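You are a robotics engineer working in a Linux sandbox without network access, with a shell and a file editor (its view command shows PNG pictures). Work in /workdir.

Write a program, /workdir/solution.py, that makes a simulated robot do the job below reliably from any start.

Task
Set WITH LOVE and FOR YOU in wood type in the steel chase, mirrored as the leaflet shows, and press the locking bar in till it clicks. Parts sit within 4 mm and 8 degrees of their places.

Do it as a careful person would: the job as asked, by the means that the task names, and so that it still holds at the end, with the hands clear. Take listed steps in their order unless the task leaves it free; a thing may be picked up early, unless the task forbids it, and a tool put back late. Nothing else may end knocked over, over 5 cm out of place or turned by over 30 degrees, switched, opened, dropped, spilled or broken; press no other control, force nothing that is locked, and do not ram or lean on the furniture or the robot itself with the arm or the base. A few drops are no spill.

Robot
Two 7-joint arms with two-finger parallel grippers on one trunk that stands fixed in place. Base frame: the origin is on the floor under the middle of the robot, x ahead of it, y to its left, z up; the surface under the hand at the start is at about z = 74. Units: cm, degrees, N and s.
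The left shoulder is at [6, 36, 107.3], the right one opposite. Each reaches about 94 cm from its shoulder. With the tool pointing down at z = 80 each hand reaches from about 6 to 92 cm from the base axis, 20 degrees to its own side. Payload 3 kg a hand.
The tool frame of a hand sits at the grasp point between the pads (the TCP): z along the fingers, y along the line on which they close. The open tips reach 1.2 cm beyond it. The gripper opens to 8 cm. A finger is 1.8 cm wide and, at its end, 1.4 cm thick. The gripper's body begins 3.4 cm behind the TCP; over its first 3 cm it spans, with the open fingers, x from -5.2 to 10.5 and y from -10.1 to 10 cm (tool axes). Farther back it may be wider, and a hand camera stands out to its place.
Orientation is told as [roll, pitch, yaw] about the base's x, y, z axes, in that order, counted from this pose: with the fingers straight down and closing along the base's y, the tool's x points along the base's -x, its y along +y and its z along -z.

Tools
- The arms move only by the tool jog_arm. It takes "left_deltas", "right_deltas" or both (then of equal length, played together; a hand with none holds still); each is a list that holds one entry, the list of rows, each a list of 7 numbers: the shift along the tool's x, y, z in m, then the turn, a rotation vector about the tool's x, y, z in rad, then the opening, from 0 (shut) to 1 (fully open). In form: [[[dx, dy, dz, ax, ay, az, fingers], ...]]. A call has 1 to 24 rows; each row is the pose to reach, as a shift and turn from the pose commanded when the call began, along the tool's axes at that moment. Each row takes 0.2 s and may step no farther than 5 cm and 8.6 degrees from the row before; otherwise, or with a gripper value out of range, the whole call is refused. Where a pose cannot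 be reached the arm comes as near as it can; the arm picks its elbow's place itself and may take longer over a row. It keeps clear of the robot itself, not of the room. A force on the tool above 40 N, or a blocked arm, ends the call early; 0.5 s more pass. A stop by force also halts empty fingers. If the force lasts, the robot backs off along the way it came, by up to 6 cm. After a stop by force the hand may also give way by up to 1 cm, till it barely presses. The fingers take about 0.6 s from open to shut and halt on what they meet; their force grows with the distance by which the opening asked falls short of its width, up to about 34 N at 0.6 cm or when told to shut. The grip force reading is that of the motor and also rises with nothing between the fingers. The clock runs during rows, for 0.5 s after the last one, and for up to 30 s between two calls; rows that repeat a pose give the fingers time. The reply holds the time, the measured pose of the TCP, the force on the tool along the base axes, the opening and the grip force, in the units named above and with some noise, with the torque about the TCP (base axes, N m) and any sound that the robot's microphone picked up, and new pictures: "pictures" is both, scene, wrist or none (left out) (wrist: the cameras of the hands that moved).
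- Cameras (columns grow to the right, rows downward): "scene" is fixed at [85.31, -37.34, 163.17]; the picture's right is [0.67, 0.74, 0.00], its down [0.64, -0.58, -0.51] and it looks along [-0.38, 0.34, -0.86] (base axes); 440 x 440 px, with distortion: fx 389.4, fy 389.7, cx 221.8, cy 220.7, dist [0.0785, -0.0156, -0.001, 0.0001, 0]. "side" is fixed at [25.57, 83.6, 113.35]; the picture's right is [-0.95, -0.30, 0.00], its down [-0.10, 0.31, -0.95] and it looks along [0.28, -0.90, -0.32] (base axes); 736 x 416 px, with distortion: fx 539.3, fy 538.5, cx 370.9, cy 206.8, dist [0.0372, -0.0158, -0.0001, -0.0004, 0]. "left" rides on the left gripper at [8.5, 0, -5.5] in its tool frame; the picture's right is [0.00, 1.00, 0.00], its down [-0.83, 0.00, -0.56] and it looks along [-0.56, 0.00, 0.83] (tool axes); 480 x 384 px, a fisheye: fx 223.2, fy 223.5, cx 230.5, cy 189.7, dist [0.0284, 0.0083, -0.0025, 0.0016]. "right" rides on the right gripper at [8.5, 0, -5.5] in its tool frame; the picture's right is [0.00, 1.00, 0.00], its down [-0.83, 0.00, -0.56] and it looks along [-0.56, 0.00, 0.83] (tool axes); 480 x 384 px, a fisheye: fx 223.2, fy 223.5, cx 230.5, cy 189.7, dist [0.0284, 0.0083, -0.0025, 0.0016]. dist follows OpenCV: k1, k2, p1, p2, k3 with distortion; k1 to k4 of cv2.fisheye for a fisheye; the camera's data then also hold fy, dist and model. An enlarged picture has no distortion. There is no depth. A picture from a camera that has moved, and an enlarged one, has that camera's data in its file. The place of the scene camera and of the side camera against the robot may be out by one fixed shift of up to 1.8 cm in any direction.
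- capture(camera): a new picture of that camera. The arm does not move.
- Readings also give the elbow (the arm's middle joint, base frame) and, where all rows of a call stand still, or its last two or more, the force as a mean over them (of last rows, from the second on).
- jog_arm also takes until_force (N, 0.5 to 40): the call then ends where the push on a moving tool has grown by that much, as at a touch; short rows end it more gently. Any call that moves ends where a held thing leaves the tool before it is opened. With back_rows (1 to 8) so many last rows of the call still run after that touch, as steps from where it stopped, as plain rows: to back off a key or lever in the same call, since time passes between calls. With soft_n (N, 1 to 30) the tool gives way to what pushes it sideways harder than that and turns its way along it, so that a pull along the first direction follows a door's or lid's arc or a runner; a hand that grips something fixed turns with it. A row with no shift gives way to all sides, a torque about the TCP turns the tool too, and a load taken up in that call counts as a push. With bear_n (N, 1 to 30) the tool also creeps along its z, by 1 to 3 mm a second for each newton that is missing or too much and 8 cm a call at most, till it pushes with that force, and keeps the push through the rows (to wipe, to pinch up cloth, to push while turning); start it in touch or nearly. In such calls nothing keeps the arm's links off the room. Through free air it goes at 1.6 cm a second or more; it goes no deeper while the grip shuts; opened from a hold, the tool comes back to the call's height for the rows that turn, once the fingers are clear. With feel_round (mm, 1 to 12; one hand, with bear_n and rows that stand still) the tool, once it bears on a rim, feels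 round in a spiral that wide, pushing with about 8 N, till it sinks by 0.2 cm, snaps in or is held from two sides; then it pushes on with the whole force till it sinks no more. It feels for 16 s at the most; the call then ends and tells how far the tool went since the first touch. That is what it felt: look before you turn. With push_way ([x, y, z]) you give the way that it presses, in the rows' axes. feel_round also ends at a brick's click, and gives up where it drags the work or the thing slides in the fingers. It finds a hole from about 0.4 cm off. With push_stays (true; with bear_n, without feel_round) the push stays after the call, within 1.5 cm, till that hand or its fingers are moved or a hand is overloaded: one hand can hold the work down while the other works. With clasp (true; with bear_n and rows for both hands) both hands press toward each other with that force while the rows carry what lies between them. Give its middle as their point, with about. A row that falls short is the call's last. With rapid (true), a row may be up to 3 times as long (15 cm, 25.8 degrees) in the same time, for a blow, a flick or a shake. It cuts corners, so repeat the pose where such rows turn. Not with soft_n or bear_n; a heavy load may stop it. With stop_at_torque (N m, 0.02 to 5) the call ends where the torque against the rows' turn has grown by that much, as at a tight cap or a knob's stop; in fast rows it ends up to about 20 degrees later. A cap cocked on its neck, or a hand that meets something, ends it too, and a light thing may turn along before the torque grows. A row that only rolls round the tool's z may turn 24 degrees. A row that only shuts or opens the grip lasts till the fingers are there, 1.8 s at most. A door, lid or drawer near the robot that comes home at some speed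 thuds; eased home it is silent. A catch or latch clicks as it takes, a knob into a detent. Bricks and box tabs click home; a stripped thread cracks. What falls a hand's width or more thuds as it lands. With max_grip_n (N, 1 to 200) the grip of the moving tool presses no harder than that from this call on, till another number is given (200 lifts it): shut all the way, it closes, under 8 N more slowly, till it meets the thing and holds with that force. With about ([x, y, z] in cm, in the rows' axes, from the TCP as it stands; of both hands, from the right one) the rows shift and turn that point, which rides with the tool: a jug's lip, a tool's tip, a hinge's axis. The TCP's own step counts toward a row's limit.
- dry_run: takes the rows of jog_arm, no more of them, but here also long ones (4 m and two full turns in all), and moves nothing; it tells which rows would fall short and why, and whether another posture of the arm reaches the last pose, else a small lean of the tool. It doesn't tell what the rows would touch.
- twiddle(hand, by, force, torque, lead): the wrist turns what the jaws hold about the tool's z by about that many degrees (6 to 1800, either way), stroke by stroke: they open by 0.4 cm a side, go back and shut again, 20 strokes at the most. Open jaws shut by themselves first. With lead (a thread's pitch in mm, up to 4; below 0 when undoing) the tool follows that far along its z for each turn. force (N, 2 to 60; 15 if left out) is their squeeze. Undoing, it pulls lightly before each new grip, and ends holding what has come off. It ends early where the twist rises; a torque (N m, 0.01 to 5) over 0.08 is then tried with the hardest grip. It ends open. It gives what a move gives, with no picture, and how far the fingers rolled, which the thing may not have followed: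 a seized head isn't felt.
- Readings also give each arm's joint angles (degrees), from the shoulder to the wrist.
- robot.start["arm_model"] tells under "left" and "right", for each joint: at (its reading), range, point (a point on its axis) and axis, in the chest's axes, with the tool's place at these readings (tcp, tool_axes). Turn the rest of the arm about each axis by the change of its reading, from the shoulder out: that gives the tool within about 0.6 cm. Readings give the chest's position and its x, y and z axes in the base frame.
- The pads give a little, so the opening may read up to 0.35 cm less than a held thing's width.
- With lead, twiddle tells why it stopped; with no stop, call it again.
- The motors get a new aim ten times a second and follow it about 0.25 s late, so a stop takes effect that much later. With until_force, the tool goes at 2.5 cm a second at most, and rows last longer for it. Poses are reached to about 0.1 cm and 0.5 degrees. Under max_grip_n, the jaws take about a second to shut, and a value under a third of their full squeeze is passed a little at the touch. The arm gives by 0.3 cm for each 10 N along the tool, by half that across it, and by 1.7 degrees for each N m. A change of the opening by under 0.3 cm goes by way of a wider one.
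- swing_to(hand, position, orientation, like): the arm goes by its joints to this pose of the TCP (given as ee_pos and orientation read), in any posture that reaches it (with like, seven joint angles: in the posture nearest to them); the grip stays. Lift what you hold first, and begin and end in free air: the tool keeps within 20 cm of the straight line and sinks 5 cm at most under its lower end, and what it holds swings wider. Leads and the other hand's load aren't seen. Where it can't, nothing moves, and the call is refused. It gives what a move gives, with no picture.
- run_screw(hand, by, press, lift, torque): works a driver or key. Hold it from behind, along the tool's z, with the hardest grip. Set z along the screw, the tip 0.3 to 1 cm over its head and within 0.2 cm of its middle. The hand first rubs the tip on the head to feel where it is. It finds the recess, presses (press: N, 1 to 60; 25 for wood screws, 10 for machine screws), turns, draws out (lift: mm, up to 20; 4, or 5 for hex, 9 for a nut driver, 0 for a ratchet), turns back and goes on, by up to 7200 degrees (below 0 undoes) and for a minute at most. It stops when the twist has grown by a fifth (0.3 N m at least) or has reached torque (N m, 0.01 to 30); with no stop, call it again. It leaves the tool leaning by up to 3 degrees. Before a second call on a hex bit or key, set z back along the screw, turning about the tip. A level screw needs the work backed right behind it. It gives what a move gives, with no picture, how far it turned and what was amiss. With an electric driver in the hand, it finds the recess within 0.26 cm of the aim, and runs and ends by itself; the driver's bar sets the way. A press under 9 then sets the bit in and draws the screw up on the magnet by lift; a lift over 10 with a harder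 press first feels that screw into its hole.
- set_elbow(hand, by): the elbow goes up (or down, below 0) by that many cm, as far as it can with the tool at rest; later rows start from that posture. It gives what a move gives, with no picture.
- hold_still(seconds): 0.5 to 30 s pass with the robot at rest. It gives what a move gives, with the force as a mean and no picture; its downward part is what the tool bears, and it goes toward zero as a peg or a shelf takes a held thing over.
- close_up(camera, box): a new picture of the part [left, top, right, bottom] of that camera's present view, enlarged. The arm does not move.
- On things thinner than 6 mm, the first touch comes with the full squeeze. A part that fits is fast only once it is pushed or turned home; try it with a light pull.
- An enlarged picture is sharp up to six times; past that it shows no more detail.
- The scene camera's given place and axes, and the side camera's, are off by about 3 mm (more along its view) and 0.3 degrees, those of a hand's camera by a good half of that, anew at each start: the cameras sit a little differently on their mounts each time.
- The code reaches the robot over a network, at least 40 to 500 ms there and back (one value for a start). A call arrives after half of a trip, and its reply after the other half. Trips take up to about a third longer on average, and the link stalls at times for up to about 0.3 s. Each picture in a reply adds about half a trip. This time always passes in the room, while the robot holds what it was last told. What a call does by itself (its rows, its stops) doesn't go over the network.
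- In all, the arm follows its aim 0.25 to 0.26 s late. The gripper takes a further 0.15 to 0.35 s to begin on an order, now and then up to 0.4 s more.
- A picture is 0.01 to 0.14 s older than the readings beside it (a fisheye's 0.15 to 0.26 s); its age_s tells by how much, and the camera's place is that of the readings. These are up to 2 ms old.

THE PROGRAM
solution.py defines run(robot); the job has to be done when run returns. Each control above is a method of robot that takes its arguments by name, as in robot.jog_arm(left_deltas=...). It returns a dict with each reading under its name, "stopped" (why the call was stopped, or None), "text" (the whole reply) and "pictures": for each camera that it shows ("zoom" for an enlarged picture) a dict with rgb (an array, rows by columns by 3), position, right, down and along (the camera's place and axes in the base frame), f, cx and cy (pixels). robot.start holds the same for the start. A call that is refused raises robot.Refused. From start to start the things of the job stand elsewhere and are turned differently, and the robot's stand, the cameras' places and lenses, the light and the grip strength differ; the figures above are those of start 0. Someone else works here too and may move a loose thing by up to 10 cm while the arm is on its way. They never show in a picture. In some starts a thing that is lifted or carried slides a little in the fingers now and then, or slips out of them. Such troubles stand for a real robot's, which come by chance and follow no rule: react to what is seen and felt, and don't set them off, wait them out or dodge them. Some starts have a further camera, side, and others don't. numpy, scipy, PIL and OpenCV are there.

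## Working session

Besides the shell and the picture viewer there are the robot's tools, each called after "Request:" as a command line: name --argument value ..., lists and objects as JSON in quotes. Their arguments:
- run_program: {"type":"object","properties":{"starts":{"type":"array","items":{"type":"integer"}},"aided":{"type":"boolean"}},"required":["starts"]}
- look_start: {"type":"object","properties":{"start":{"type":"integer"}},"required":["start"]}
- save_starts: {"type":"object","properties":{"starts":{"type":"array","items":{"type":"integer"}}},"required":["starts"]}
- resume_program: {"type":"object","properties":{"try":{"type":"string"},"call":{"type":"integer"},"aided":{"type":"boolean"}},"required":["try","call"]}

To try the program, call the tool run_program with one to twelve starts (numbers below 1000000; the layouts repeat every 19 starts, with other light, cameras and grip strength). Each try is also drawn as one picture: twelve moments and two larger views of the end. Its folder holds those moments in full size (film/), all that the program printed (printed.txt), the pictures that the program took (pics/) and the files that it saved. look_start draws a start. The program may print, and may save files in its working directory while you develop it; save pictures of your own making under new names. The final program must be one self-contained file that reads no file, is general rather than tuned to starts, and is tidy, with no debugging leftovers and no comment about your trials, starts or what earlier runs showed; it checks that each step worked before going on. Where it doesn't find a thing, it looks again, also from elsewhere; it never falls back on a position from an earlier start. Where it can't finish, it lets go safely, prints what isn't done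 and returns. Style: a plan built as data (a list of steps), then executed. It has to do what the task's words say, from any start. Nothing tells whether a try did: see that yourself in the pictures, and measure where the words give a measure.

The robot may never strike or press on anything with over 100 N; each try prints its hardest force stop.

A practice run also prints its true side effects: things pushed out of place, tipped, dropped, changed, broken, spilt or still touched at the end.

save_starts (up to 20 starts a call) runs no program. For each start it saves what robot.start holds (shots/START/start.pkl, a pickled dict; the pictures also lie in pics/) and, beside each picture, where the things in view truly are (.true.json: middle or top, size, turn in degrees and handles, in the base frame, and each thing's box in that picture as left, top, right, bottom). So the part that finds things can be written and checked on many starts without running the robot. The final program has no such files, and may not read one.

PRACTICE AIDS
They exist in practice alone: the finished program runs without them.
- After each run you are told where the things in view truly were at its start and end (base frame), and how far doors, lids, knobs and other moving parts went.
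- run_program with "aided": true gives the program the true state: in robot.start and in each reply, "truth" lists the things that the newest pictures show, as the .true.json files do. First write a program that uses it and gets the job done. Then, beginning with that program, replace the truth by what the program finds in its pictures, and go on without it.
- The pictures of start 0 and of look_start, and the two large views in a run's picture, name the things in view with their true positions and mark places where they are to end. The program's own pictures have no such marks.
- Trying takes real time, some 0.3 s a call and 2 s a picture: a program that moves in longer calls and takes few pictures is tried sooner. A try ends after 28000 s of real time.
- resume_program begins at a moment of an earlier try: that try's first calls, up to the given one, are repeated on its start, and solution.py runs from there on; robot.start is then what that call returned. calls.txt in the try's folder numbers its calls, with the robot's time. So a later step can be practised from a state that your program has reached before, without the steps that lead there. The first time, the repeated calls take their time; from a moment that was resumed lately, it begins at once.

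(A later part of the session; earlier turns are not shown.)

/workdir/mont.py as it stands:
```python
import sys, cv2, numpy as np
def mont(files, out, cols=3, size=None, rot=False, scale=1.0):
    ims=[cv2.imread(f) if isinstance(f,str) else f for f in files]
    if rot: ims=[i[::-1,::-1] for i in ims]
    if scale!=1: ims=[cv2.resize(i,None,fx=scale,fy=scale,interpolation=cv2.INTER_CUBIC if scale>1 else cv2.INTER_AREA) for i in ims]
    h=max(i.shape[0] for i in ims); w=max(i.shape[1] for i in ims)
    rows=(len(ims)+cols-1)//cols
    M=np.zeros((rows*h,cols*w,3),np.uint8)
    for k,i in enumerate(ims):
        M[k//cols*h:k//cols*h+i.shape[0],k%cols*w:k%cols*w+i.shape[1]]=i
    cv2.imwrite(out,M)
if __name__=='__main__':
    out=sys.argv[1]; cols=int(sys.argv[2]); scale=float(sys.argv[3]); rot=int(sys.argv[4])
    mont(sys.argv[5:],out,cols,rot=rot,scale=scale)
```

View /workdir/w/a.png

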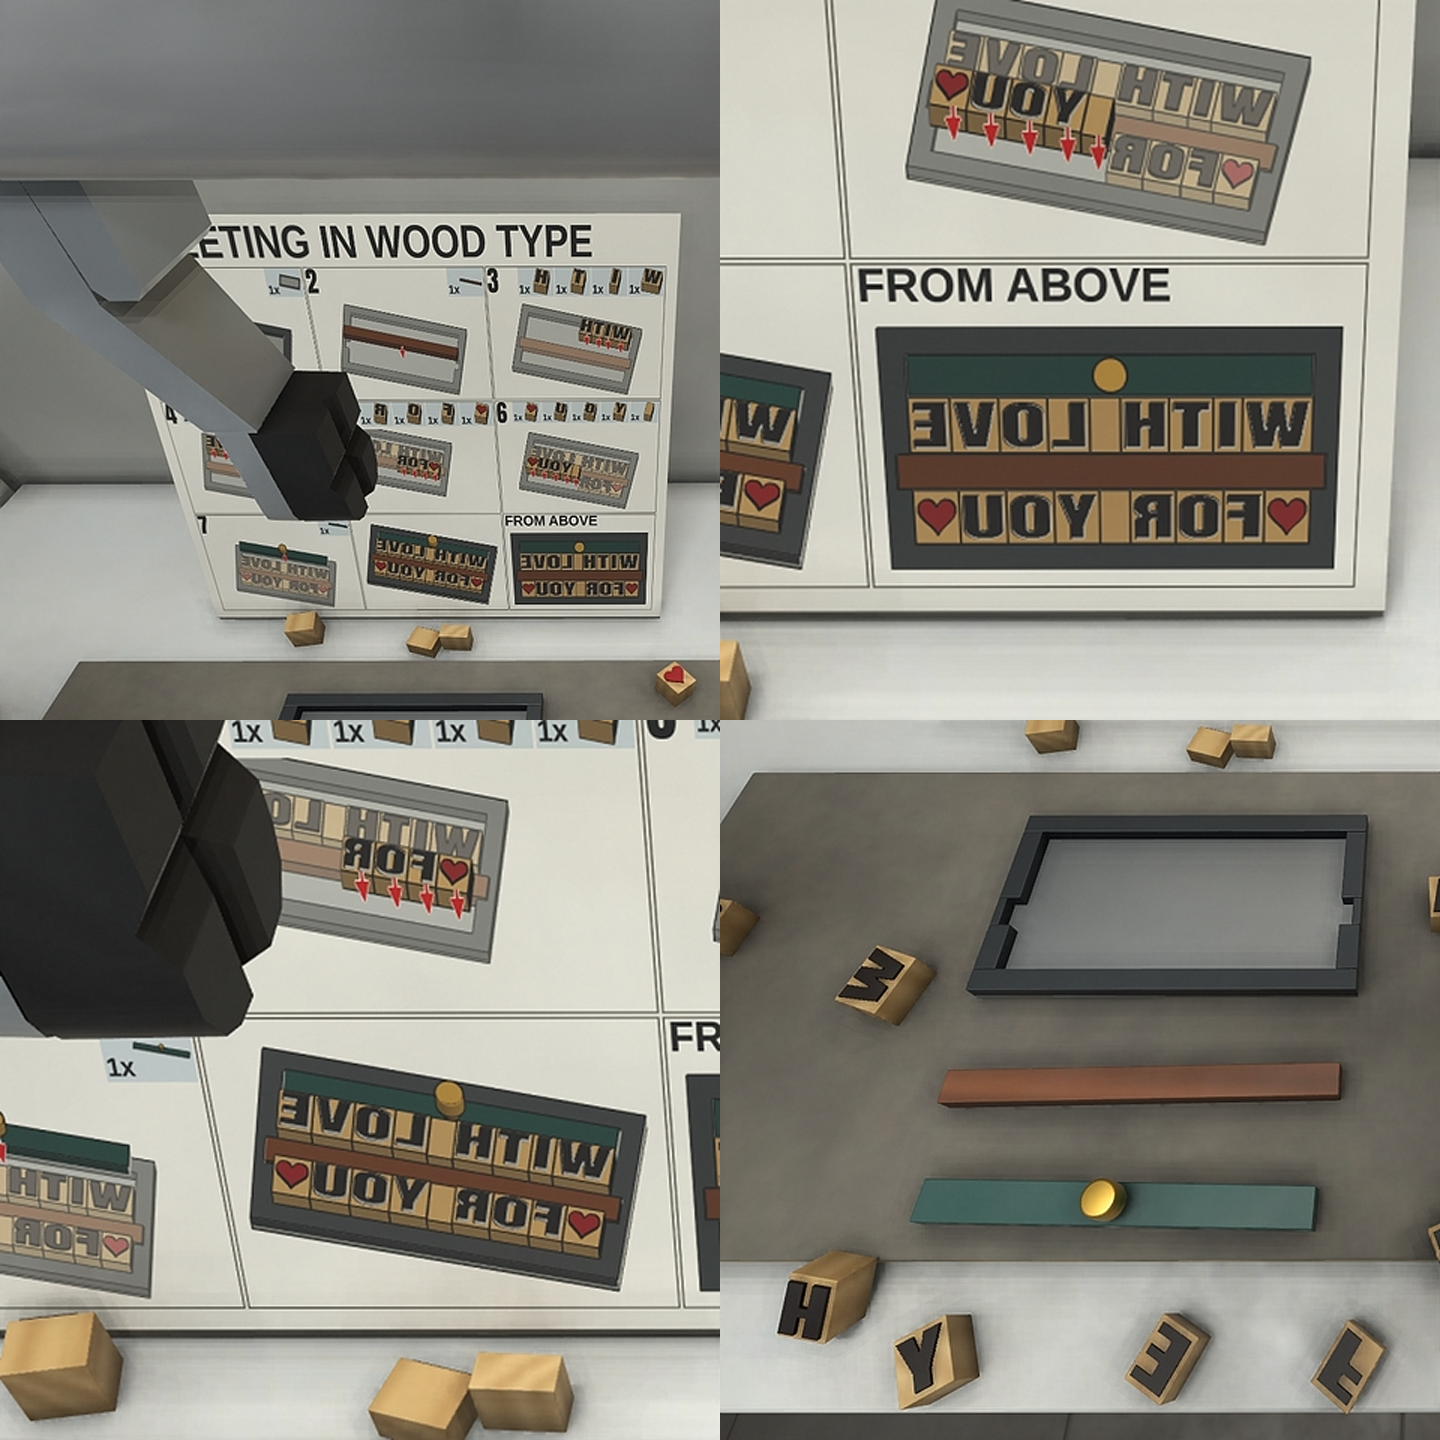

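View /workdir/w/b.png

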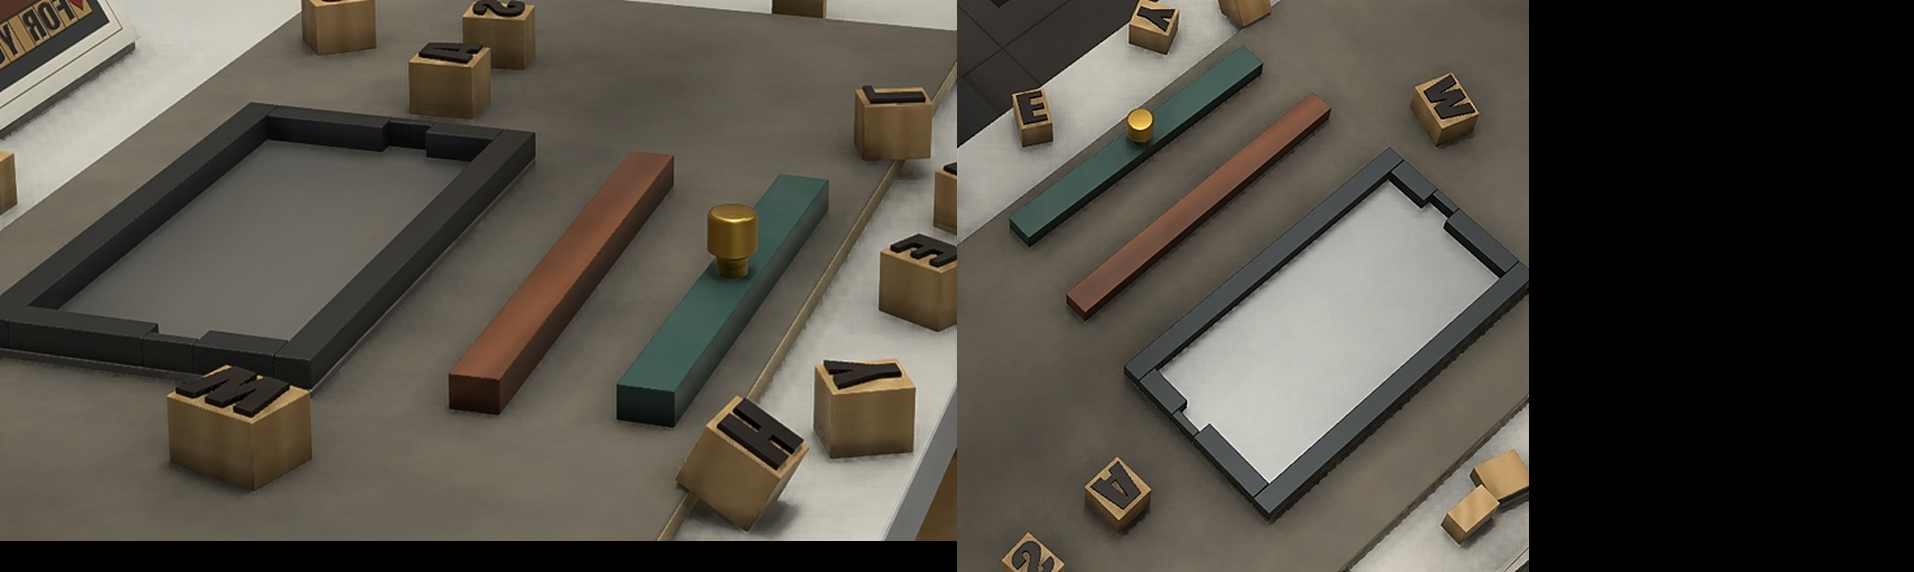

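```bash
cd /workdir; cat > survey.py <<'EOF'
import json,glob,pickle
for s in range(19):
    things={}
    for f in glob.glob(f'shots/{s}/pics/*.true.json'):
        for t in json.load(open(f))['things']:
            things[(t['name'],tuple(t['centre']))]=t
    d=pickle.load(open(f'shots/{s}/start.pkl','rb'))
    print('==',s,len(things),list(d['pictures']), d['left_ee_pos'], d['right_ee_pos'], d['chest position'], d['pictures']['scene']['position'])
    out=[]
    for t in things.values():
        out.append(f"{t['name'].replace('letter ','').replace(' block','')}:{t['centre'][0]},{t['centre'][1]},{t['centre'][2]} y{t['yaw']:.0f}"+(f" T{t['tilt']}" if t['tilt'] else ''))
    print('  '+' | '.join(out))
EOF
python3 survey.py
```

```text
== 0 16 ['scene', 'right', 'left', 'side'] [59.31, 29.72, 101.47] [51.75, -14.46, 109.41] [0.01, -0.0, 107.29] [ 85.31 -37.34 163.17]
  spacing bar:52.9,0.5,75.5 y-89 | w:58.0,15.4,76.1 y-18 | i:75.6,1.1,74.6 y73 T90 | t:63.9,-36.3,75.2 y170 | h:43.9,12.5,75.6 y82 T27 | space:64.5,-32.9,74.7 y-151 T90 | l:45.6,-15.3,76.1 y113 | o:51.9,36.2,75.2 y-180 | v:53.3,-32.3,75.2 y10 | e:41.8,-2.9,75.2 y-118 | heart:69.9,-21.0,76.1 y-51 | f:41.5,-10.6,75.2 y56 | o:61.5,26.7,76.1 y82 | r:43.2,24.6,75.2 y-40 | space:75.7,-1.7,75.0 y177 | y:41.7,7.0,75.2 y-62
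== 1 16 ['scene', 'right', 'left', 'side'] [52.83, 22.32, 100.64] [52.21, -18.56, 104.19] [0.01, 0.0, 107.3] [  8.1  -64.67 156.6 ]
  spacing bar:27.2,-8.0,74.6 y-99 | w:36.1,11.8,76.1 y74 | i:56.7,-33.6,76.1 y173 | t:51.6,-40.4,76.1 y169 | h:59.7,-1.6,75.2 y-10 | space:37.0,-0.8,75.9 y102 | l:42.0,-45.5,75.2 y-70 | o:53.8,18.0,76.1 y163 | v:28.0,-21.8,75.2 y-165 | e:39.5,-12.4,76.1 y147 | heart:39.9,-39.4,76.1 y89 | f:54.4,-29.5,76.1 y72 | o:61.6,16.9,75.2 y65 | r:48.3,9.4,76.1 y127 | space:61.9,-34.7,75.0 y-64 | y:54.3,8.7,76.1 y83
== 2 16 ['scene', 'right', 'left', 'side'] [54.55, 28.05, 108.37] [57.98, -19.78, 107.28] [-0.01, -0.02, 107.28] [ 26.99  69.92 142.23]
  spacing bar:42.9,-4.5,75.5 y-89 | w:58.6,23.7,76.1 y118 | i:32.7,-3.0,75.2 y-9 | t:62.4,-32.8,76.1 y137 | h:46.2,27.6,75.7 y43 T25 | space:35.7,10.2,75.9 y-6 | l:38.2,-3.8,76.1 y135 | o:40.3,28.9,75.1 y-22 T90 | v:31.6,-23.6,75.2 y-22 | e:32.5,-10.4,75.3 y101 T90 | heart:36.6,-20.1,76.1 y-45 | f:33.8,-38.1,75.2 y67 | o:43.1,-19.3,76.1 y-5 | r:56.5,33.3,75.2 y119 | space:56.0,-35.1,75.9 y-115 | y:49.0,15.6,76.1 y96
== 3 16 ['scene', 'right', 'left', 'side'] [57.68, 35.71, 107.85] [52.94, -10.77, 103.76] [-0.03, -0.01, 107.31] [  9.7   67.11 152.33]
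  spacing bar:37.9,0.5,75.5 y-89 | w:30.5,-3.9,76.1 y-64 | i:32.8,-22.4,76.1 y-38 | t:62.7,-29.3,75.2 y139 | h:41.8,20.3,76.1 y-12 | space:59.8,0.8,75.0 y-166 | l:52.2,-35.9,75.2 y117 | o:27.9,13.6,75.2 y6 | v:31.0,-18.0,76.1 y-161 | e:57.8,8.7,76.1 y88 | heart:26.8,-23.2,75.2 y-77 | f:54.6,-22.2,76.1 y-50 | o:47.6,22.6,76.1 y22 | r:34.8,26.9,76.1 y49 | space:39.9,-16.4,75.9 y-165 | y:62.3,28.1,75.2 y145
== 4 16 ['scene', 'right', 'left', 'side'] [61.23, 30.08, 99.86] [50.98, -15.3, 106.86] [-0.01, 0.02, 107.28] [ 11.31 -65.68 152.21]
  spacing bar:39.2,-25.1,74.6 y88 | w:71.4,24.6,75.2 y-151 | i:43.0,-32.1,76.1 y109 | t:64.1,-39.8,75.2 y-69 | h:54.9,11.6,76.1 y10 | space:45.5,11.6,75.9 y100 | l:44.6,-42.4,75.2 y-54 | o:44.3,19.8,76.1 y-46 | v:71.0,-23.0,75.1 y10 T90 | e:70.2,-2.5,75.2 y-67 | heart:67.2,-11.5,76.1 y114 | f:71.0,-31.3,75.2 y-72 | o:44.7,31.5,75.2 y-120 | r:39.1,10.7,75.7 y-56 T23 | space:60.4,-33.9,75.9 y-56 | y:61.6,29.9,75.2 y142
== 5 16 ['scene', 'right', 'left', 'side'] [49.57, 25.76, 98.73] [62.77, -20.44, 105.17] [-0.01, 0.0, 107.3] [ -3.15 -90.75 157.05]
  spacing bar:52.9,0.5,75.5 y-89 | w:63.8,25.0,76.1 y-179 | i:43.7,-35.1,75.2 y35 | t:59.1,-31.5,75.7 y-151 T27 | h:73.0,7.8,76.1 y-106 | space:42.1,-17.2,75.0 y-57 | l:67.8,-15.4,76.1 y-15 | o:72.4,-1.6,76.1 y76 | v:69.1,-35.0,75.2 y85 | e:69.9,26.5,76.1 y153 | heart:58.1,-35.9,75.2 y32 | f:75.3,-27.4,75.2 y12 | o:55.6,17.4,76.1 y-137 | r:68.7,37.9,75.2 y38 | space:74.5,-35.6,75.0 y-10 | y:43.2,21.0,75.2 y-61
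== 6 16 ['scene', 'right', 'left', 'side'] [46.17, 32.05, 100.11] [64.53, -17.69, 104.68] [-0.0, 0.02, 107.3] [ 32.58 -66.37 149.3 ]
  spacing bar:38.6,-0.3,75.5 y97 | w:59.7,14.7,75.7 y-152 T18 | i:28.3,-3.2,75.2 y98 | t:55.4,-32.1,75.6 y-26 T25 | h:38.9,18.7,76.1 y20 | space:37.9,-28.2,75.9 y114 | l:28.4,-14.3,75.2 y80 | o:33.1,26.8,76.1 y-7 | v:28.4,-20.1,75.2 y43 | e:57.8,32.8,75.6 y141 T23 | heart:33.1,15.1,76.1 y-60 | f:39.0,-21.4,76.1 y165 | o:34.7,34.3,75.3 y-177 T90 | r:47.0,38.2,75.2 y-76 | space:49.5,-35.5,75.0 y-4 | y:27.8,21.2,75.2 y-2
== 7 16 ['scene', 'right', 'left', 'side'] [44.57, 25.47, 105.1] [48.85, -19.79, 105.75] [-0.0, -0.0, 107.29] [  8.67 -99.58 151.3 ]
  spacing bar:52.9,0.5,75.5 y-89 | w:43.7,16.0,75.6 y153 T16 | i:42.9,-24.0,75.2 y-77 | t:75.7,-7.0,75.0 y-112 T90 | h:63.0,35.1,75.2 y92 | space:77.7,-30.5,75.0 y-13 | l:47.1,-18.7,76.1 y130 | o:47.8,31.1,76.1 y91 | v:72.1,-36.3,75.2 y-3 | e:70.9,26.3,76.1 y-72 | heart:70.6,13.9,76.1 y-85 | f:76.1,-0.9,74.9 y-15 T90 | o:54.0,22.8,76.1 y-53 | r:61.4,21.2,76.1 y-90 | space:71.2,-25.4,75.9 y145 | y:43.9,25.5,75.6 y120 T25
== 8 16 ['scene', 'right', 'left', 'side'] [56.04, 30.64, 98.92] [49.45, -19.38, 107.22] [0.0, -0.0, 107.29] [  0.59 -63.92 150.54]
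  spacing bar:31.4,2.1,74.6 y-88 | w:60.1,19.2,76.1 y112 | i:32.6,-23.8,75.2 y-173 | t:58.5,-42.3,75.0 y-17 T90 | h:65.4,11.4,75.1 y-143 T90 | space:65.8,-22.1,75.0 y142 | l:43.4,-35.8,76.1 y-22 | o:43.4,7.2,76.1 y-14 | v:45.7,-23.6,76.1 y18 | e:65.3,-0.1,75.2 y-83 | heart:31.5,-15.6,75.2 y-35 | f:47.2,-36.5,76.1 y173 | o:54.1,24.4,75.1 y-66 T90 | r:33.1,20.1,75.0 y92 T90 | space:66.9,-34.5,75.0 y129 | y:45.6,14.4,76.1 y90
== 9 16 ['scene', 'right', 'left', 'side'] [61.93, 27.84, 106.45] [66.2, -15.57, 108.12] [0.0, 0.02, 107.29] [ 27.33  75.88 135.88]
  spacing bar:42.9,0.5,75.5 y-89 | w:64.9,-15.0,75.6 y18 T21 | i:31.7,11.9,75.2 y79 | t:32.2,-21.8,75.3 y93 T90 | h:43.2,26.1,76.1 y-137 | space:53.7,-26.5,75.9 y121 | l:33.1,-27.4,74.9 y-110 T90 | o:49.4,33.7,75.1 y-122 T90 | v:59.6,-36.1,75.2 y17 | e:62.3,-3.7,76.1 y174 | heart:66.6,-28.6,75.2 y26 | f:44.5,-16.5,76.1 y167 | o:65.4,24.1,75.2 y-23 | r:36.4,20.2,76.1 y-170 | space:45.4,-21.1,75.9 y-81 | y:55.0,16.0,76.1 y118
== 10 16 ['scene', 'right', 'left', 'side'] [47.06, 28.49, 102.54] [50.19, -13.02, 107.39] [0.02, 0.0, 107.29] [ 22.61 -75.26 134.92]
  spacing bar:44.5,-2.2,75.5 y93 | w:33.3,15.6,75.2 y-57 | i:59.2,-33.6,75.2 y-99 | t:67.3,-26.8,75.2 y7 | h:57.2,35.8,75.2 y2 | space:32.5,8.7,75.0 y172 | l:47.8,-23.5,76.1 y160 | o:55.3,13.8,76.1 y-18 | v:36.5,-34.7,75.2 y-5 | e:40.0,26.1,76.1 y-24 | heart:33.4,-22.3,75.2 y149 | f:66.7,-4.6,75.3 y89 T90 | o:32.6,28.3,75.1 y-165 T90 | r:65.1,30.0,75.0 y-175 T90 | space:61.6,2.0,75.9 y157 | y:35.6,36.4,75.2 y14
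== 11 16 ['scene', 'right', 'left', 'side'] [52.58, 25.63, 102.95] [65.74, -22.34, 104.56] [-0.0, 0.01, 107.31] [ 42.55 -64.2  157.34]
  spacing bar:47.9,-4.5,75.5 y-89 | w:37.4,7.1,75.2 y-31 | i:48.5,-34.0,76.1 y83 | t:60.3,-38.8,75.3 y-176 T90 | h:49.5,22.5,76.1 y-126 | space:40.7,-21.7,75.9 y-74 | l:53.8,-31.4,76.1 y-22 | o:66.1,20.7,76.1 y-127 | v:70.0,-20.1,75.2 y15 | e:37.9,-1.7,75.2 y22 | heart:67.1,6.8,76.1 y-162 | f:67.7,-29.0,76.1 y147 | o:41.3,30.6,75.2 y-105 | r:51.8,31.1,75.2 y-159 | space:37.8,-26.6,75.0 y-143 | y:72.3,23.8,75.2 y-121
== 12 16 ['scene', 'right', 'left', 'side'] [47.13, 30.34, 107.94] [64.6, -18.1, 108.87] [0.01, -0.01, 107.29] [ 25.44 -60.65 157.1 ]
  spacing bar:47.7,7.5,75.5 y101 | w:58.7,37.2,75.2 y-151 | i:37.3,2.3,75.2 y-56 | t:50.3,-15.6,76.1 y133 | h:71.4,26.2,75.1 y6 T90 | space:35.9,-2.0,75.0 y0 | l:67.6,-17.3,76.1 y135 | o:70.4,8.3,75.2 y179 | v:64.1,-24.4,76.1 y50 | e:70.7,4.4,75.2 y80 | heart:62.8,-36.8,75.2 y31 | f:70.6,-5.4,74.9 y46 T90 | o:37.8,13.8,75.2 y-179 | r:36.8,21.7,75.2 y162 | space:70.4,-11.7,75.0 y51 | y:40.9,26.4,76.1 y35
== 13 16 ['scene', 'right', 'left', 'side'] [50.75, 26.4, 104.09] [67.25, -18.26, 106.51] [0.01, 0.0, 107.31] [  7.64 -71.86 137.33]
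  spacing bar:47.9,-4.5,75.5 y-89 | w:45.4,21.7,76.1 y-136 | i:61.8,-28.5,76.1 y14 | t:58.3,-33.2,76.1 y106 | h:38.0,27.5,75.2 y-147 | space:41.6,-40.0,75.0 y-36 | l:70.0,-34.0,75.2 y14 | o:70.5,0.5,75.2 y41 | v:53.3,-21.0,76.1 y-24 | e:50.1,30.1,75.2 y55 | heart:48.6,-17.5,76.1 y76 | f:45.3,-22.3,76.1 y-124 | o:61.4,12.3,76.1 y-84 | r:70.9,22.5,75.2 y122 | space:36.1,-33.7,75.0 y-76 | y:37.8,14.3,75.2 y-172
== 14 16 ['scene', 'right', 'left', 'side'] [55.1, 30.65, 103.81] [54.22, -15.55, 109.39] [-0.0, -0.01, 107.3] [  9.22 -66.25 146.3 ]
  spacing bar:42.9,0.5,75.5 y-89 | w:33.2,19.4,75.2 y-5 | i:61.9,5.7,76.1 y109 | t:56.4,-37.1,75.2 y158 | h:47.4,34.3,75.1 y-119 T90 | space:38.4,-34.0,75.0 y-25 | l:44.0,-28.7,76.1 y39 | o:66.3,26.7,75.2 y153 | v:69.3,-25.4,75.2 y175 | e:66.4,-9.4,75.3 y-106 T90 | heart:32.8,-9.1,75.2 y20 | f:31.6,7.7,75.2 y12 | o:31.5,0.5,75.2 y108 | r:36.1,27.4,76.1 y-120 | space:39.3,-12.8,75.9 y-96 | y:55.3,15.2,76.1 y-2
== 15 16 ['scene', 'right', 'left', 'side'] [51.42, 28.44, 101.5] [50.13, -13.33, 100.56] [0.0, 0.01, 107.29] [ 46.4   67.45 195.06]
  spacing bar:41.9,-11.2,75.5 y-89 | w:60.1,22.1,76.1 y-45 | i:64.9,-16.5,74.6 y-49 T90 | t:55.6,-38.3,75.0 y104 T90 | h:43.4,23.3,76.1 y-24 | space:39.2,-26.5,75.9 y125 | l:45.4,-40.9,75.2 y9 | o:65.4,12.3,75.2 y-118 | v:31.6,-18.8,75.2 y-65 | e:44.9,12.6,76.1 y8 | heart:36.3,-39.8,75.2 y-140 | f:74.5,-30.5,75.2 y78 | o:39.7,31.7,75.2 y-90 | r:54.3,11.5,76.1 y68 | space:39.2,-32.7,75.9 y59 | y:44.3,31.3,75.2 y-171
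== 16 16 ['scene', 'right', 'left', 'side'] [53.43, 33.77, 108.38] [55.5, -13.02, 101.61] [-0.0, -0.01, 107.29] [ 11.14  71.84 135.13]
  spacing bar:40.2,-2.3,75.5 y89 | w:52.7,-14.5,76.1 y176 | i:34.8,-19.5,76.1 y-96 | t:34.6,-34.1,75.2 y-100 | h:60.7,12.4,75.2 y-51 | space:55.1,-24.5,75.9 y162 | l:48.7,-28.0,76.1 y-132 | o:57.4,-0.4,76.1 y-152 | v:54.6,-36.0,75.2 y-123 | e:31.5,26.9,76.1 y-68 | heart:28.4,-11.1,75.2 y-44 | f:27.4,-16.3,75.2 y-152 | o:40.6,36.9,75.2 y-148 | r:57.0,28.3,76.1 y-113 | space:61.5,-21.7,75.0 y3 | y:62.7,26.5,75.2 y48
== 17 16 ['scene', 'right', 'left', 'side'] [51.39, 21.72, 99.85] [52.69, -18.65, 108.61] [-0.01, -0.0, 107.29] [  4.99 -67.14 138.87]
  spacing bar:37.9,0.5,75.5 y-89 | w:61.0,3.2,75.3 y-110 T90 | i:26.6,-23.0,75.2 y-158 | t:41.1,-22.8,76.1 y-57 | h:28.1,9.1,75.2 y-65 | space:36.5,-33.3,75.0 y44 | l:28.9,-34.3,75.2 y25 | o:51.5,37.8,75.2 y-59 | v:52.3,-27.4,76.1 y37 | e:32.4,-12.4,76.1 y-146 | heart:36.3,-19.3,76.1 y-126 | f:26.8,-12.0,75.2 y129 | o:57.8,11.3,76.1 y-123 | r:37.9,28.0,76.1 y36 | space:28.1,-0.4,75.0 y-99 | y:54.7,24.3,76.1 y106
== 18 16 ['scene', 'right', 'left', 'side'] [47.82, 38.88, 103.36] [48.24, -5.25, 104.26] [-0.01, -0.0, 107.31] [ 37.18 -62.23 153.98]
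  spacing bar:49.5,15.9,75.5 y-6 | w:48.8,26.1,76.1 y-92 | i:38.7,-14.9,76.1 y164 | t:65.2,-12.4,75.2 y-119 | h:51.4,37.0,75.2 y-16 | space:31.8,-2.3,75.0 y119 | l:49.7,-28.3,76.1 y-31 | o:31.6,26.8,75.2 y162 | v:48.5,-35.9,75.2 y85 | e:33.4,21.4,75.2 y-27 | heart:47.1,-23.2,76.1 y-106 | f:62.6,-35.5,75.2 y-60 | o:65.9,16.6,75.2 y-96 | r:66.4,25.3,75.2 y34 | space:36.8,-30.2,75.9 y-143 | y:33.5,15.4,75.2 y-110
```

```bash
cd /workdir; python3 mont.py w/a.png 4 1.0 0 $(for i in 0 1 2 3 4 5 6 7 8 9 10 11; do echo shots/$i/pics/000_scene.png; done);  python3 mont.py w/b.png 4 1.0 0 $(for i in 12 13 14 15 16 17 18; do echo shots/$i/pics/000_scene.png; done)
```

```text
(no output)
```

View /workdir/w/a.png

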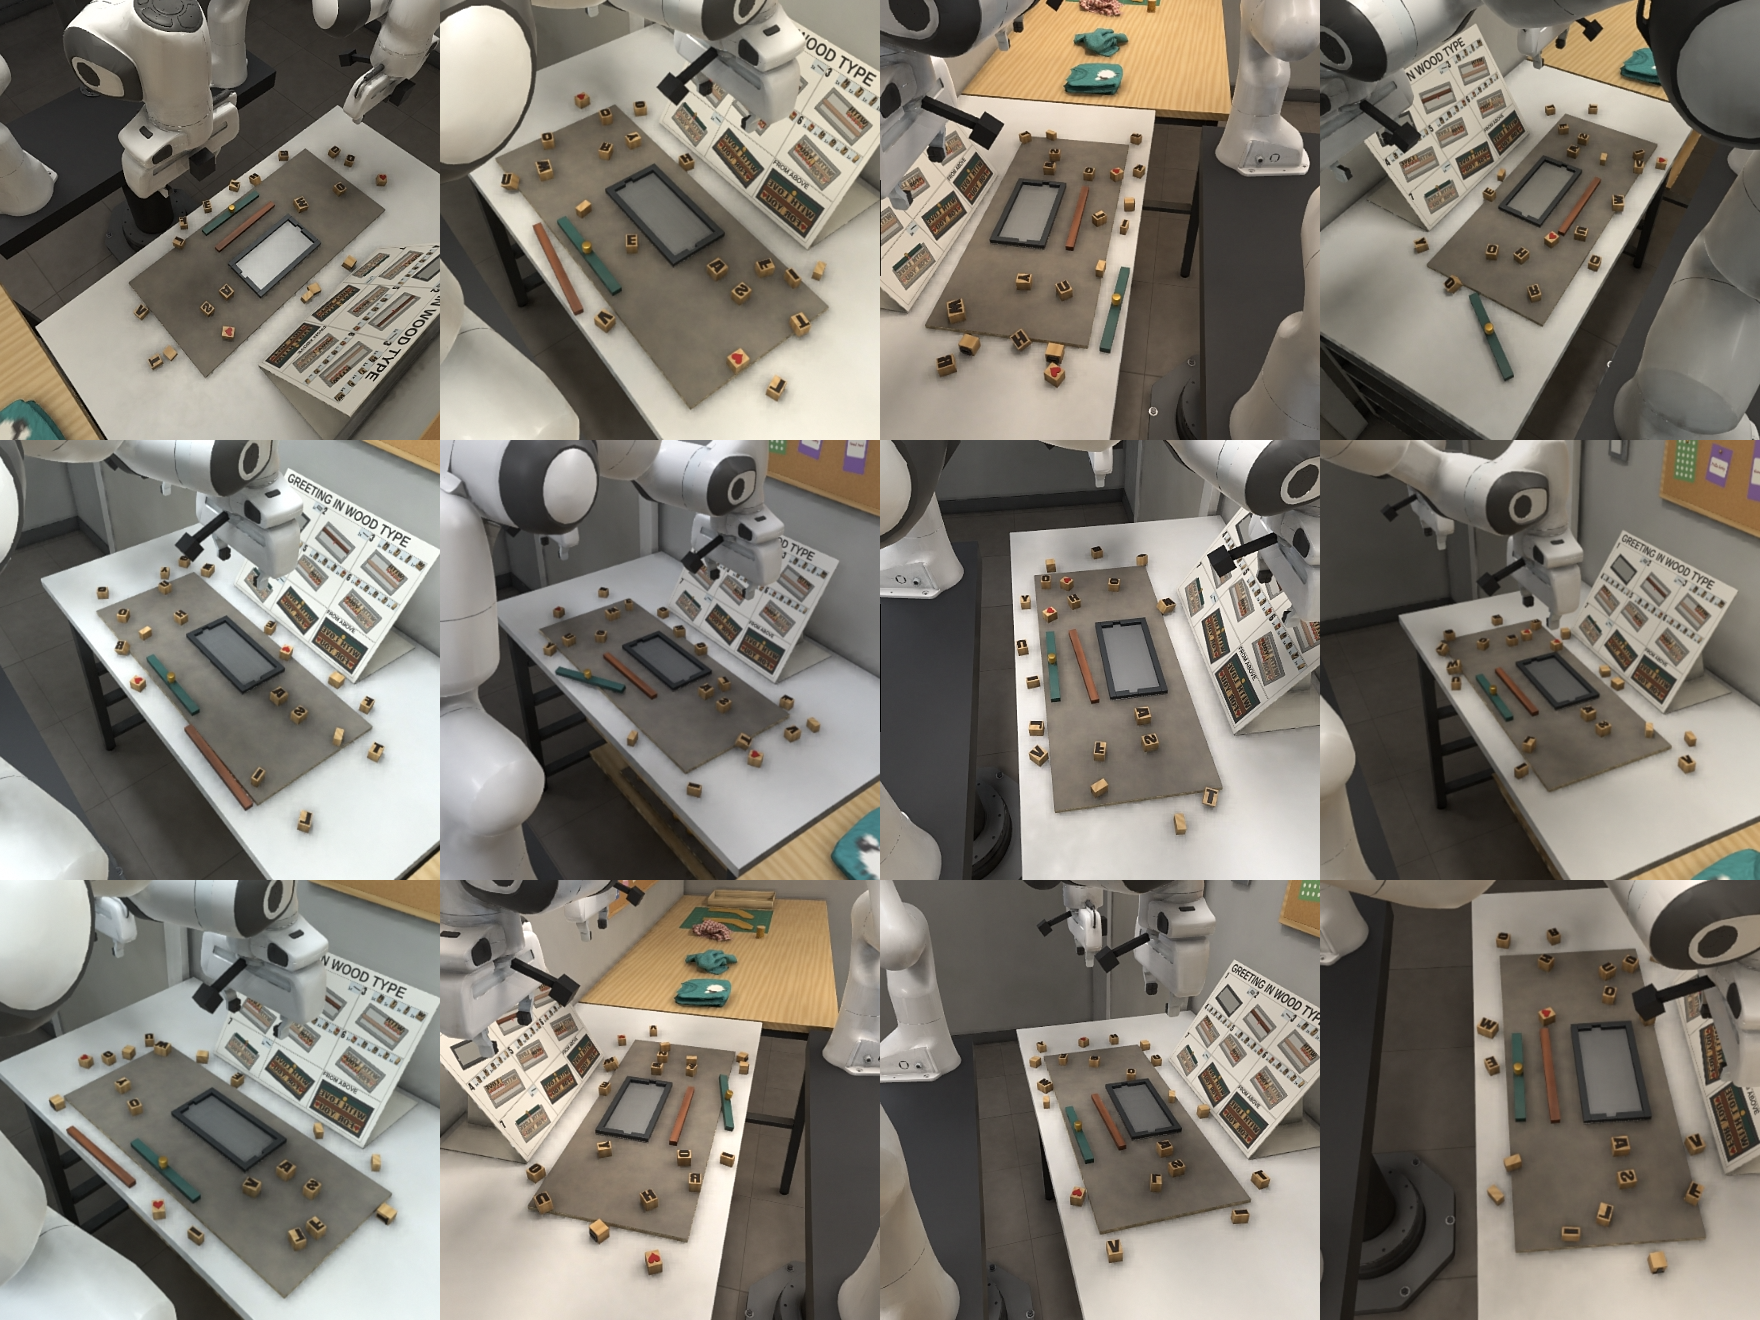

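View /workdir/w/b.png

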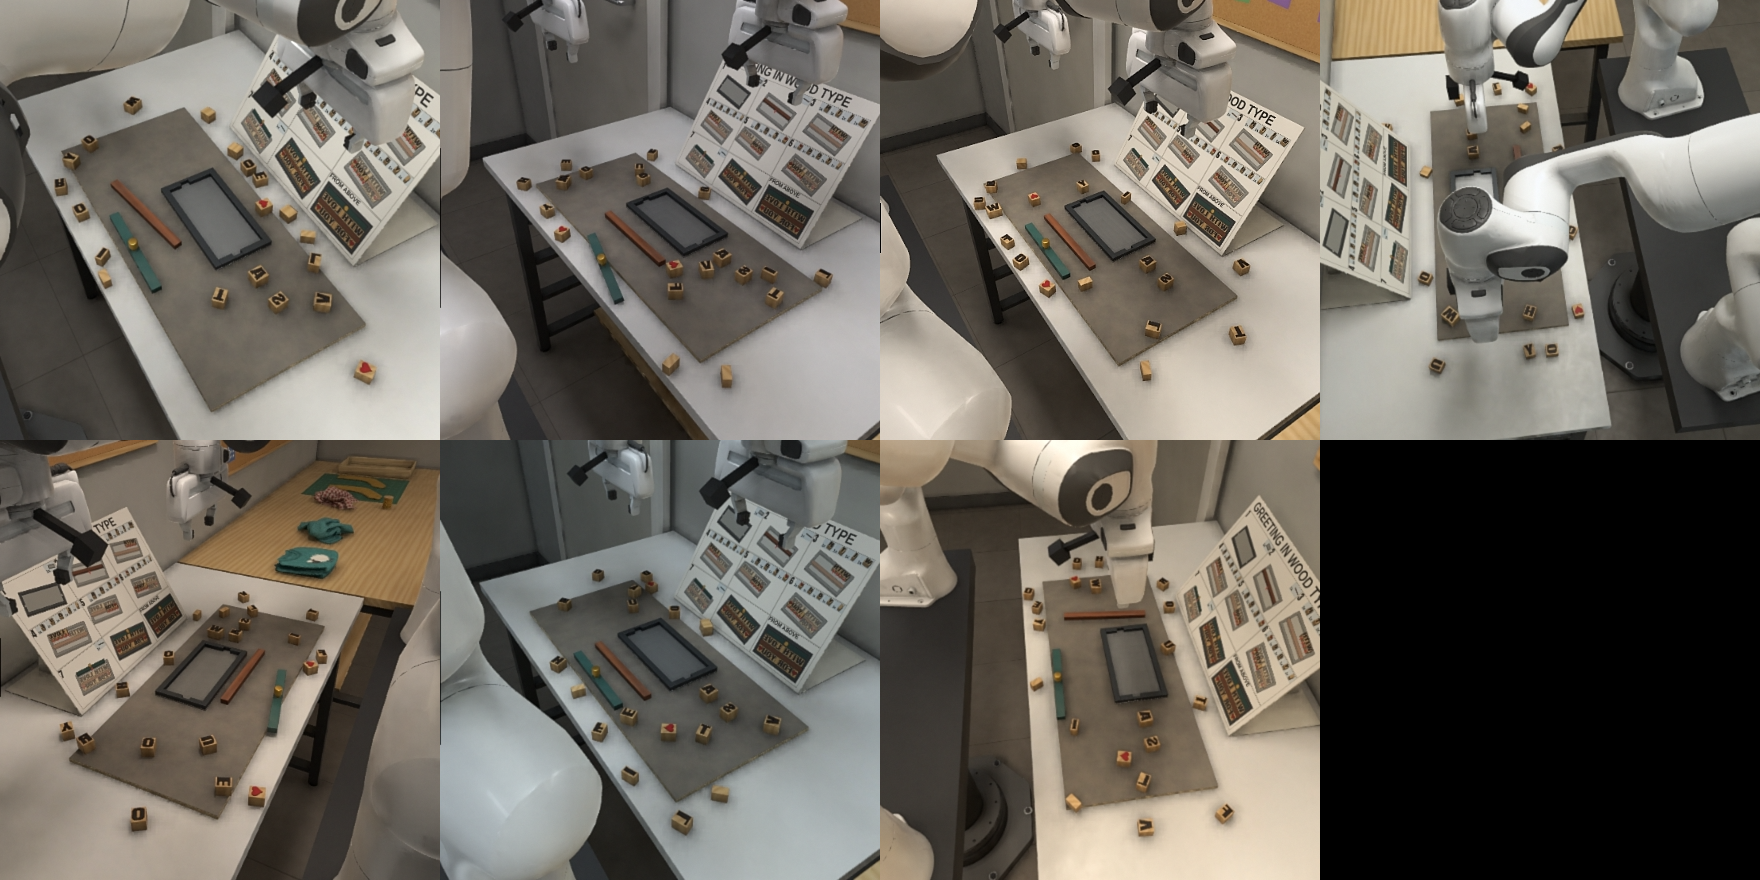

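```bash
cd /workdir; mkdir -p src; cat > src/explib.py <<'EOF'
import numpy as np, pickle, cv2, time
from scipy.spatial.transform import Rotation as Rot
R0=np.diag([-1.,1.,-1.])
def rpy(r,p,y): return Rot.from_euler('xyz',[r,p,y],degrees=True).as_matrix()@R0
def tool(yaw,lean=0.,side=0.):
    return rpy(0,0,yaw)@Rot.from_euler('y',lean,degrees=True).as_matrix()@Rot.from_euler('x',side,degrees=True).as_matrix()
class Arm:
    def __init__(s,robot,name):
        s.robot=robot; s.name=name; s.read(robot.start); s.cp=s.p.copy(); s.cR=s.R.copy(); s.open=min(1.0,s.w/8)
    def read(s,r):
        s.last=r
        s.p=np.array(r[s.name+'_ee_pos']); s.R=rpy(*r[s.name+'_orientation']); s.w=r[s.name+'_gripper_width']; s.f=np.array(r[s.name+'_wrist_force']); s.q=r[s.name+'_joint angles']
    def go(s,p=None,R=None,opening=None,step=4.0,ang=8.0,hold=0,**kw):
        p=s.cp if p is None else np.array(p,float); R=s.cR if R is None else R
        o=s.open if opening is None else opening/8
        while True:
            d=s.cR.T@(p-s.cp); rv=Rot.from_matrix(s.cR.T@R).as_rotvec()
            n=max(1,int(np.ceil(max(np.linalg.norm(d)/step,np.degrees(np.linalg.norm(rv))/ang))))
            m=min(n,24-hold)
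            rows=[list(d*k/n/100)+list(rv*k/n)+[o] for k in range(1,m+1)]
            rows+= [rows[-1]]*hold
            r=s.robot.jog_arm(**{s.name+'_deltas':[[[float(v) for v in x] for x in rows]]},**kw)
            s.read(r); s.open=o
            if r['stopped']:
                print('STOP',r['stopped']); s.cp=s.p.copy(); s.cR=s.R.copy(); return r
            s.cp=s.cp+s.cR@d*m/n; s.cR=s.cR@Rot.from_rotvec(rv*m/n).as_matrix()
            if m==n: return r
    def err(s):
        return np.round(s.p-s.cp,2), np.round(np.degrees(Rot.from_matrix(s.R@s.cR.T).as_rotvec()),2)
    def cam(s):
        c=s.robot.start['pictures'][s.name]
        Rs=rpy(*s.robot.start[s.name+'_orientation']); ps=np.array(s.robot.start[s.name+'_ee_pos'])
        M=s.R@Rs.T
        d=dict(c); d['position']=s.p+M@(c['position']-ps)
        for k in ('right','down','along'): d[k]=M@c[k]
        return d
    def zoom(s,pt,half):
        c=s.cam(); pt=np.array(pt,float); v=pt-c['position']; dist=np.linalg.norm(v); v/=dist
        u=proj(c,pt[None])[0]; h=half/dist*c['f']
        box=[int(max(0,u[0]-h)),int(max(0,u[1]-h)),int(min(480,u[0]+h)),int(min(384,u[1]+h))]
        r=s.robot.close_up(camera=s.name,box=box); s.read(r) if s.name+'_ee_pos' in r else None
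        return r
def proj(c,P):
    v=np.atleast_2d(P)-c['position']; x=v@c['right']; y=v@c['down']; z=v@c['along']
    if c.get('model')=='fisheye':
        r=np.hypot(x,y)+1e-12; t=np.arctan2(r,z); k=c['dist']; td=t*(1+k[0]*t**2+k[1]*t**4+k[2]*t**6+k[3]*t**8)
        return np.stack([c['cx']+c['f']*td*x/r,c['cy']+c['fy']*td*y/r],-1)
    x=x/z;y=y/z
    if c.get('model')=='radial':
        k=c['dist']; r2=x*x+y*y; g=1+k[0]*r2+k[1]*r2*r2
        x,y=x*g+2*k[2]*x*y+k[3]*(r2+2*x*x),y*g+k[2]*(r2+2*y*y)+2*k[3]*x*y
    return np.stack([c['cx']+c['f']*x,c['cy']+c.get('fy',c['f'])*y],-1)
def fixed_zoom(robot,name,pt,half):
    c=robot.start['pictures'][name]; pt=np.array(pt,float); u=proj(c,pt[None])[0]; h=half/np.linalg.norm(pt-c['position'])*c['f']; H,W=c['rgb'].shape[:2]
    return robot.close_up(camera=name,box=[int(max(0,u[0]-h)),int(max(0,u[1]-h)),int(min(W,u[0]+h)),int(min(H,u[1]+h))])
EOF
cat > src/e1.py <<'EOF'
def run(robot):
    L=Arm(robot,'left'); R=Arm(robot,'right')
    t0=time.time()
    L.go([50,45,105],tool(0))
    def rep(a): print(a.name,a.p,a.last[a.name+'_orientation'],a.err(),a.q,a.last[a.name+'_elbow'],round(time.time()-t0,1))
    rep(L)
    R.go([62,0,92],tool(0)); rep(R)
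    r=robot.capture(camera='right'); print(r.keys(), r['text'])
    r=R.zoom([63,0,76],13); print(r.keys(), r['text'])
    R.zoom([63,-7,76],7);R.zoom([63,7,76],7); R.zoom([49,0,76],12); R.zoom([82,0,78],16)
    R.go([62,0,92],tool(90)); rep(R)
    r=robot.capture(camera='right')
    R.zoom([63,-7,76],7);R.zoom([63,7,76],7); R.zoom([49,0,76],12); R.zoom([82,8,80],14)
    fixed_zoom(robot,'side',R.p+[0,0,7],16)
    fixed_zoom(robot,'side',R.p+[0,0,1],6)
    R.go([62,0,92],tool(0)); rep(R)
    fixed_zoom(robot,'side',R.p+[0,0,7],16)
    fixed_zoom(robot,'side',R.p+[0,0,1],6)
    R.go([62,0,92],tool(-90)); rep(R)
    r=robot.capture(camera='right')
    R.zoom([63,-7,76],7);R.zoom([63,7,76],7); R.zoom([49,0,76],12);R.zoom([82,-8,80],14)
    R.go([55,0,92],tool(-170)); rep(R)
    r=robot.capture(camera='right')
    R.zoom([63,-7,76],7);R.zoom([63,7,76],7); R.zoom([49,0,76],12)
    print(robot.dry_run(right_deltas=[[[0,0,0,0,0,1.0,1.0]]])['text'])
    print(robot.dry_run(right_deltas=[[[0,0,0,0,0,-1.0,1.0]]]))
    rep(R)
EOF
cat src/explib.py src/e1.py > solution.py
```

```text
(no output)
```

Request:
run_program --starts '[0]'

```text
start 0: the program ran to its end; ended at 26 s after 32 calls; force stops 0; side effects: none; picture: runs/004_start0/film.png
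truly, at the start (base frame, cm): spacing bar middle [52.9, 0.5, 75.5], turned -89.0 degrees; letter w block middle [58.0, 15.4, 76.1], turned -18.0 degrees; letter i block middle [75.6, 1.1, 74.6], turned 73.0 degrees; letter t block middle [63.9, -36.3, 75.2], turned 170.0 degrees; letter h block middle [43.9, 12.5, 75.6], turned 82.0 degrees; space block middle [64.5, -32.9, 74.7], turned -151.0 degrees; letter l block middle [45.6, -15.3, 76.1], turned 113.0 degrees; letter o block middle [51.9, 36.2, 75.2], turned -180.0 degrees; letter v block middle [53.3, -32.3, 75.2], turned 10.0 degrees; letter e block middle [41.8, -2.9, 75.2], turned -118.0 degrees; heart block middle [69.9, -21.0, 76.1], turned -51.0 degrees; letter f block middle [41.5, -10.6, 75.2], turned 56.0 degrees; letter o block middle [61.5, 26.7, 76.1], turned 82.0 degrees; letter r block middle [43.2, 24.6, 75.2], turned -40.0 degrees; space block middle [75.7, -1.7, 75.0], turned 177.0 degrees; letter y block middle [41.7, 7.0, 75.2], turned -62.0 degrees
truly, at the end (base frame, cm): spacing bar middle [52.9, 0.5, 75.5], turned -89.0 degrees; letter w block middle [58.0, 15.4, 76.1], turned -18.0 degrees; letter i block middle [75.6, 1.1, 74.6], turned 73.0 degrees; letter t block middle [63.9, -36.3, 75.2], turned 170.0 degrees; letter h block middle [43.9, 12.5, 75.6], turned 82.0 degrees; space block middle [64.5, -32.9, 74.7], turned -151.0 degrees; letter l block middle [45.6, -15.3, 76.1], turned 113.0 degrees; letter o block middle [51.9, 36.2, 75.2], turned -180.0 degrees; letter v block middle [53.3, -32.3, 75.2], turned 10.0 degrees; letter e block middle [41.8, -2.9, 75.2], turned -118.0 degrees; heart block middle [69.9, -21.0, 76.1], turned -51.0 degrees; letter f block middle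 [41.5, -10.6, 75.2], turned 56.0 degrees; letter o block middle [61.5, 26.7, 76.1], turned 82.0 degrees; letter r block middle [43.2, 24.6, 75.2], turned -40.0 degrees; space block middle [75.7, -1.7, 75.0], turned 177.0 degrees; letter y block middle [41.7, 7.0, 75.2], turned -62.0 degrees
left [ 50.03  44.83 105.19] [0.0, 0.0, 0.0] (array([ 0.03, -0.17,  0.19]), array([0., 0., 0.])) [-3.1, -15.7, -7.9, 138.7, -2.6, 56.9, -9.3] [5.57, 37.25, 139.66] 1.5
right [62.05 -0.12 91.82] [0.0, 0.0, 0.0] (array([ 0.05, -0.12, -0.18]), array([0., 0., 0.])) [25.3, 30.1, 8.3, 99.7, -5.4, 50.6, 35.9] [26.28, -25.24, 130.42] 2.9
dict_keys(['stopped', 'text', 'taken', 'pictures']) taken
dict_keys(['stopped', 'text', '1.42 times; it has an f, cx and cy of its own', 'pictures']) 1.42 times; it has an f, cx and cy of its own
right [6.201e+01 5.000e-02 9.206e+01] [0.0, 0.0, 90.0] (array([0.01, 0.05, 0.06]), array([0., 0., 0.])) [12.3, 32.0, 23.5, 99.1, -15.5, 52.1, -47.9] [27.68, -27.96, 130.05] 10.2
right [62.07 -0.   92.02] [0.1, -0.3, -0.3] (array([ 0.07, -0.  ,  0.02]), array([ 0.1, -0.3, -0.3])) [25.7, 29.9, 7.9, 99.7, -5.2, 50.4, 36.2] [25.98, -25.13, 130.55] 18.4
right [6.196e+01 8.000e-02 9.198e+01] [0.2, 0.1, -90.2] (array([-0.04,  0.08, -0.02]), array([ 0.1, -0.2, -0.2])) [41.5, 30.1, -9.9, 99.7, 6.3, 50.6, 119.1] [24.23, -21.99, 130.56] 21.3
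right [ 5.905e+01 -3.000e-02  9.203e+01] [-0.1, 0.1, -124.3] (array([ 4.05, -0.03,  0.03]), array([ 1.40e-01, -3.00e-02,  4.57e+01])) [95.1, 86.8, -94.3, 100.2, 86.2, 93.7, 118.9] [11.25, -3.87, 109.76] 26.4
right hand would fall short: row 1 (row 1: joint 7 at its end (1 is at the shoulder); short by 0.0 cm and 57.0 degrees; another posture of the arm reaches the last pose)
{'stopped': None, 'text': 'every row is in reach', 'every row is in reach': '', 'pictures': {}}
right [ 5.905e+01 -3.000e-02  9.203e+01] [-0.1, 0.1, -124.3] (array([ 4.05, -0.03,  0.03]), array([ 1.40e-01, -3.00e-02,  4.57e+01])) [95.1, 86.8, -94.3, 100.2, 86.2, 93.7, 118.9] [11.25, -3.87, 109.76] 29.9
```

```bash
cd /workdir; P=runs/004_start0/pics; ls $P | grep png | tr '\n' ' '; python3 mont.py w/a.png 3 1.3 0 $P/00[1-6]_*.png; python3 mont.py w/b.png 2 1.25 0 $P/01[2-5]_*.png
```

```text
000_left.png 000_right.png 000_scene.png 000_side.png 004_right.png 005_zoom.png 006_zoom.png 007_zoom.png 008_zoom.png 009_zoom.png 012_right.png 013_zoom.png 014_zoom.png 015_zoom.png 016_zoom.png 017_zoom.png 018_zoom.png 021_zoom.png 022_zoom.png 024_right.png 025_zoom.png 026_zoom.png 027_zoom.png 028_zoom.png 031_right.png 032_zoom.png 033_zoom.png 034_zoom.png 
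```

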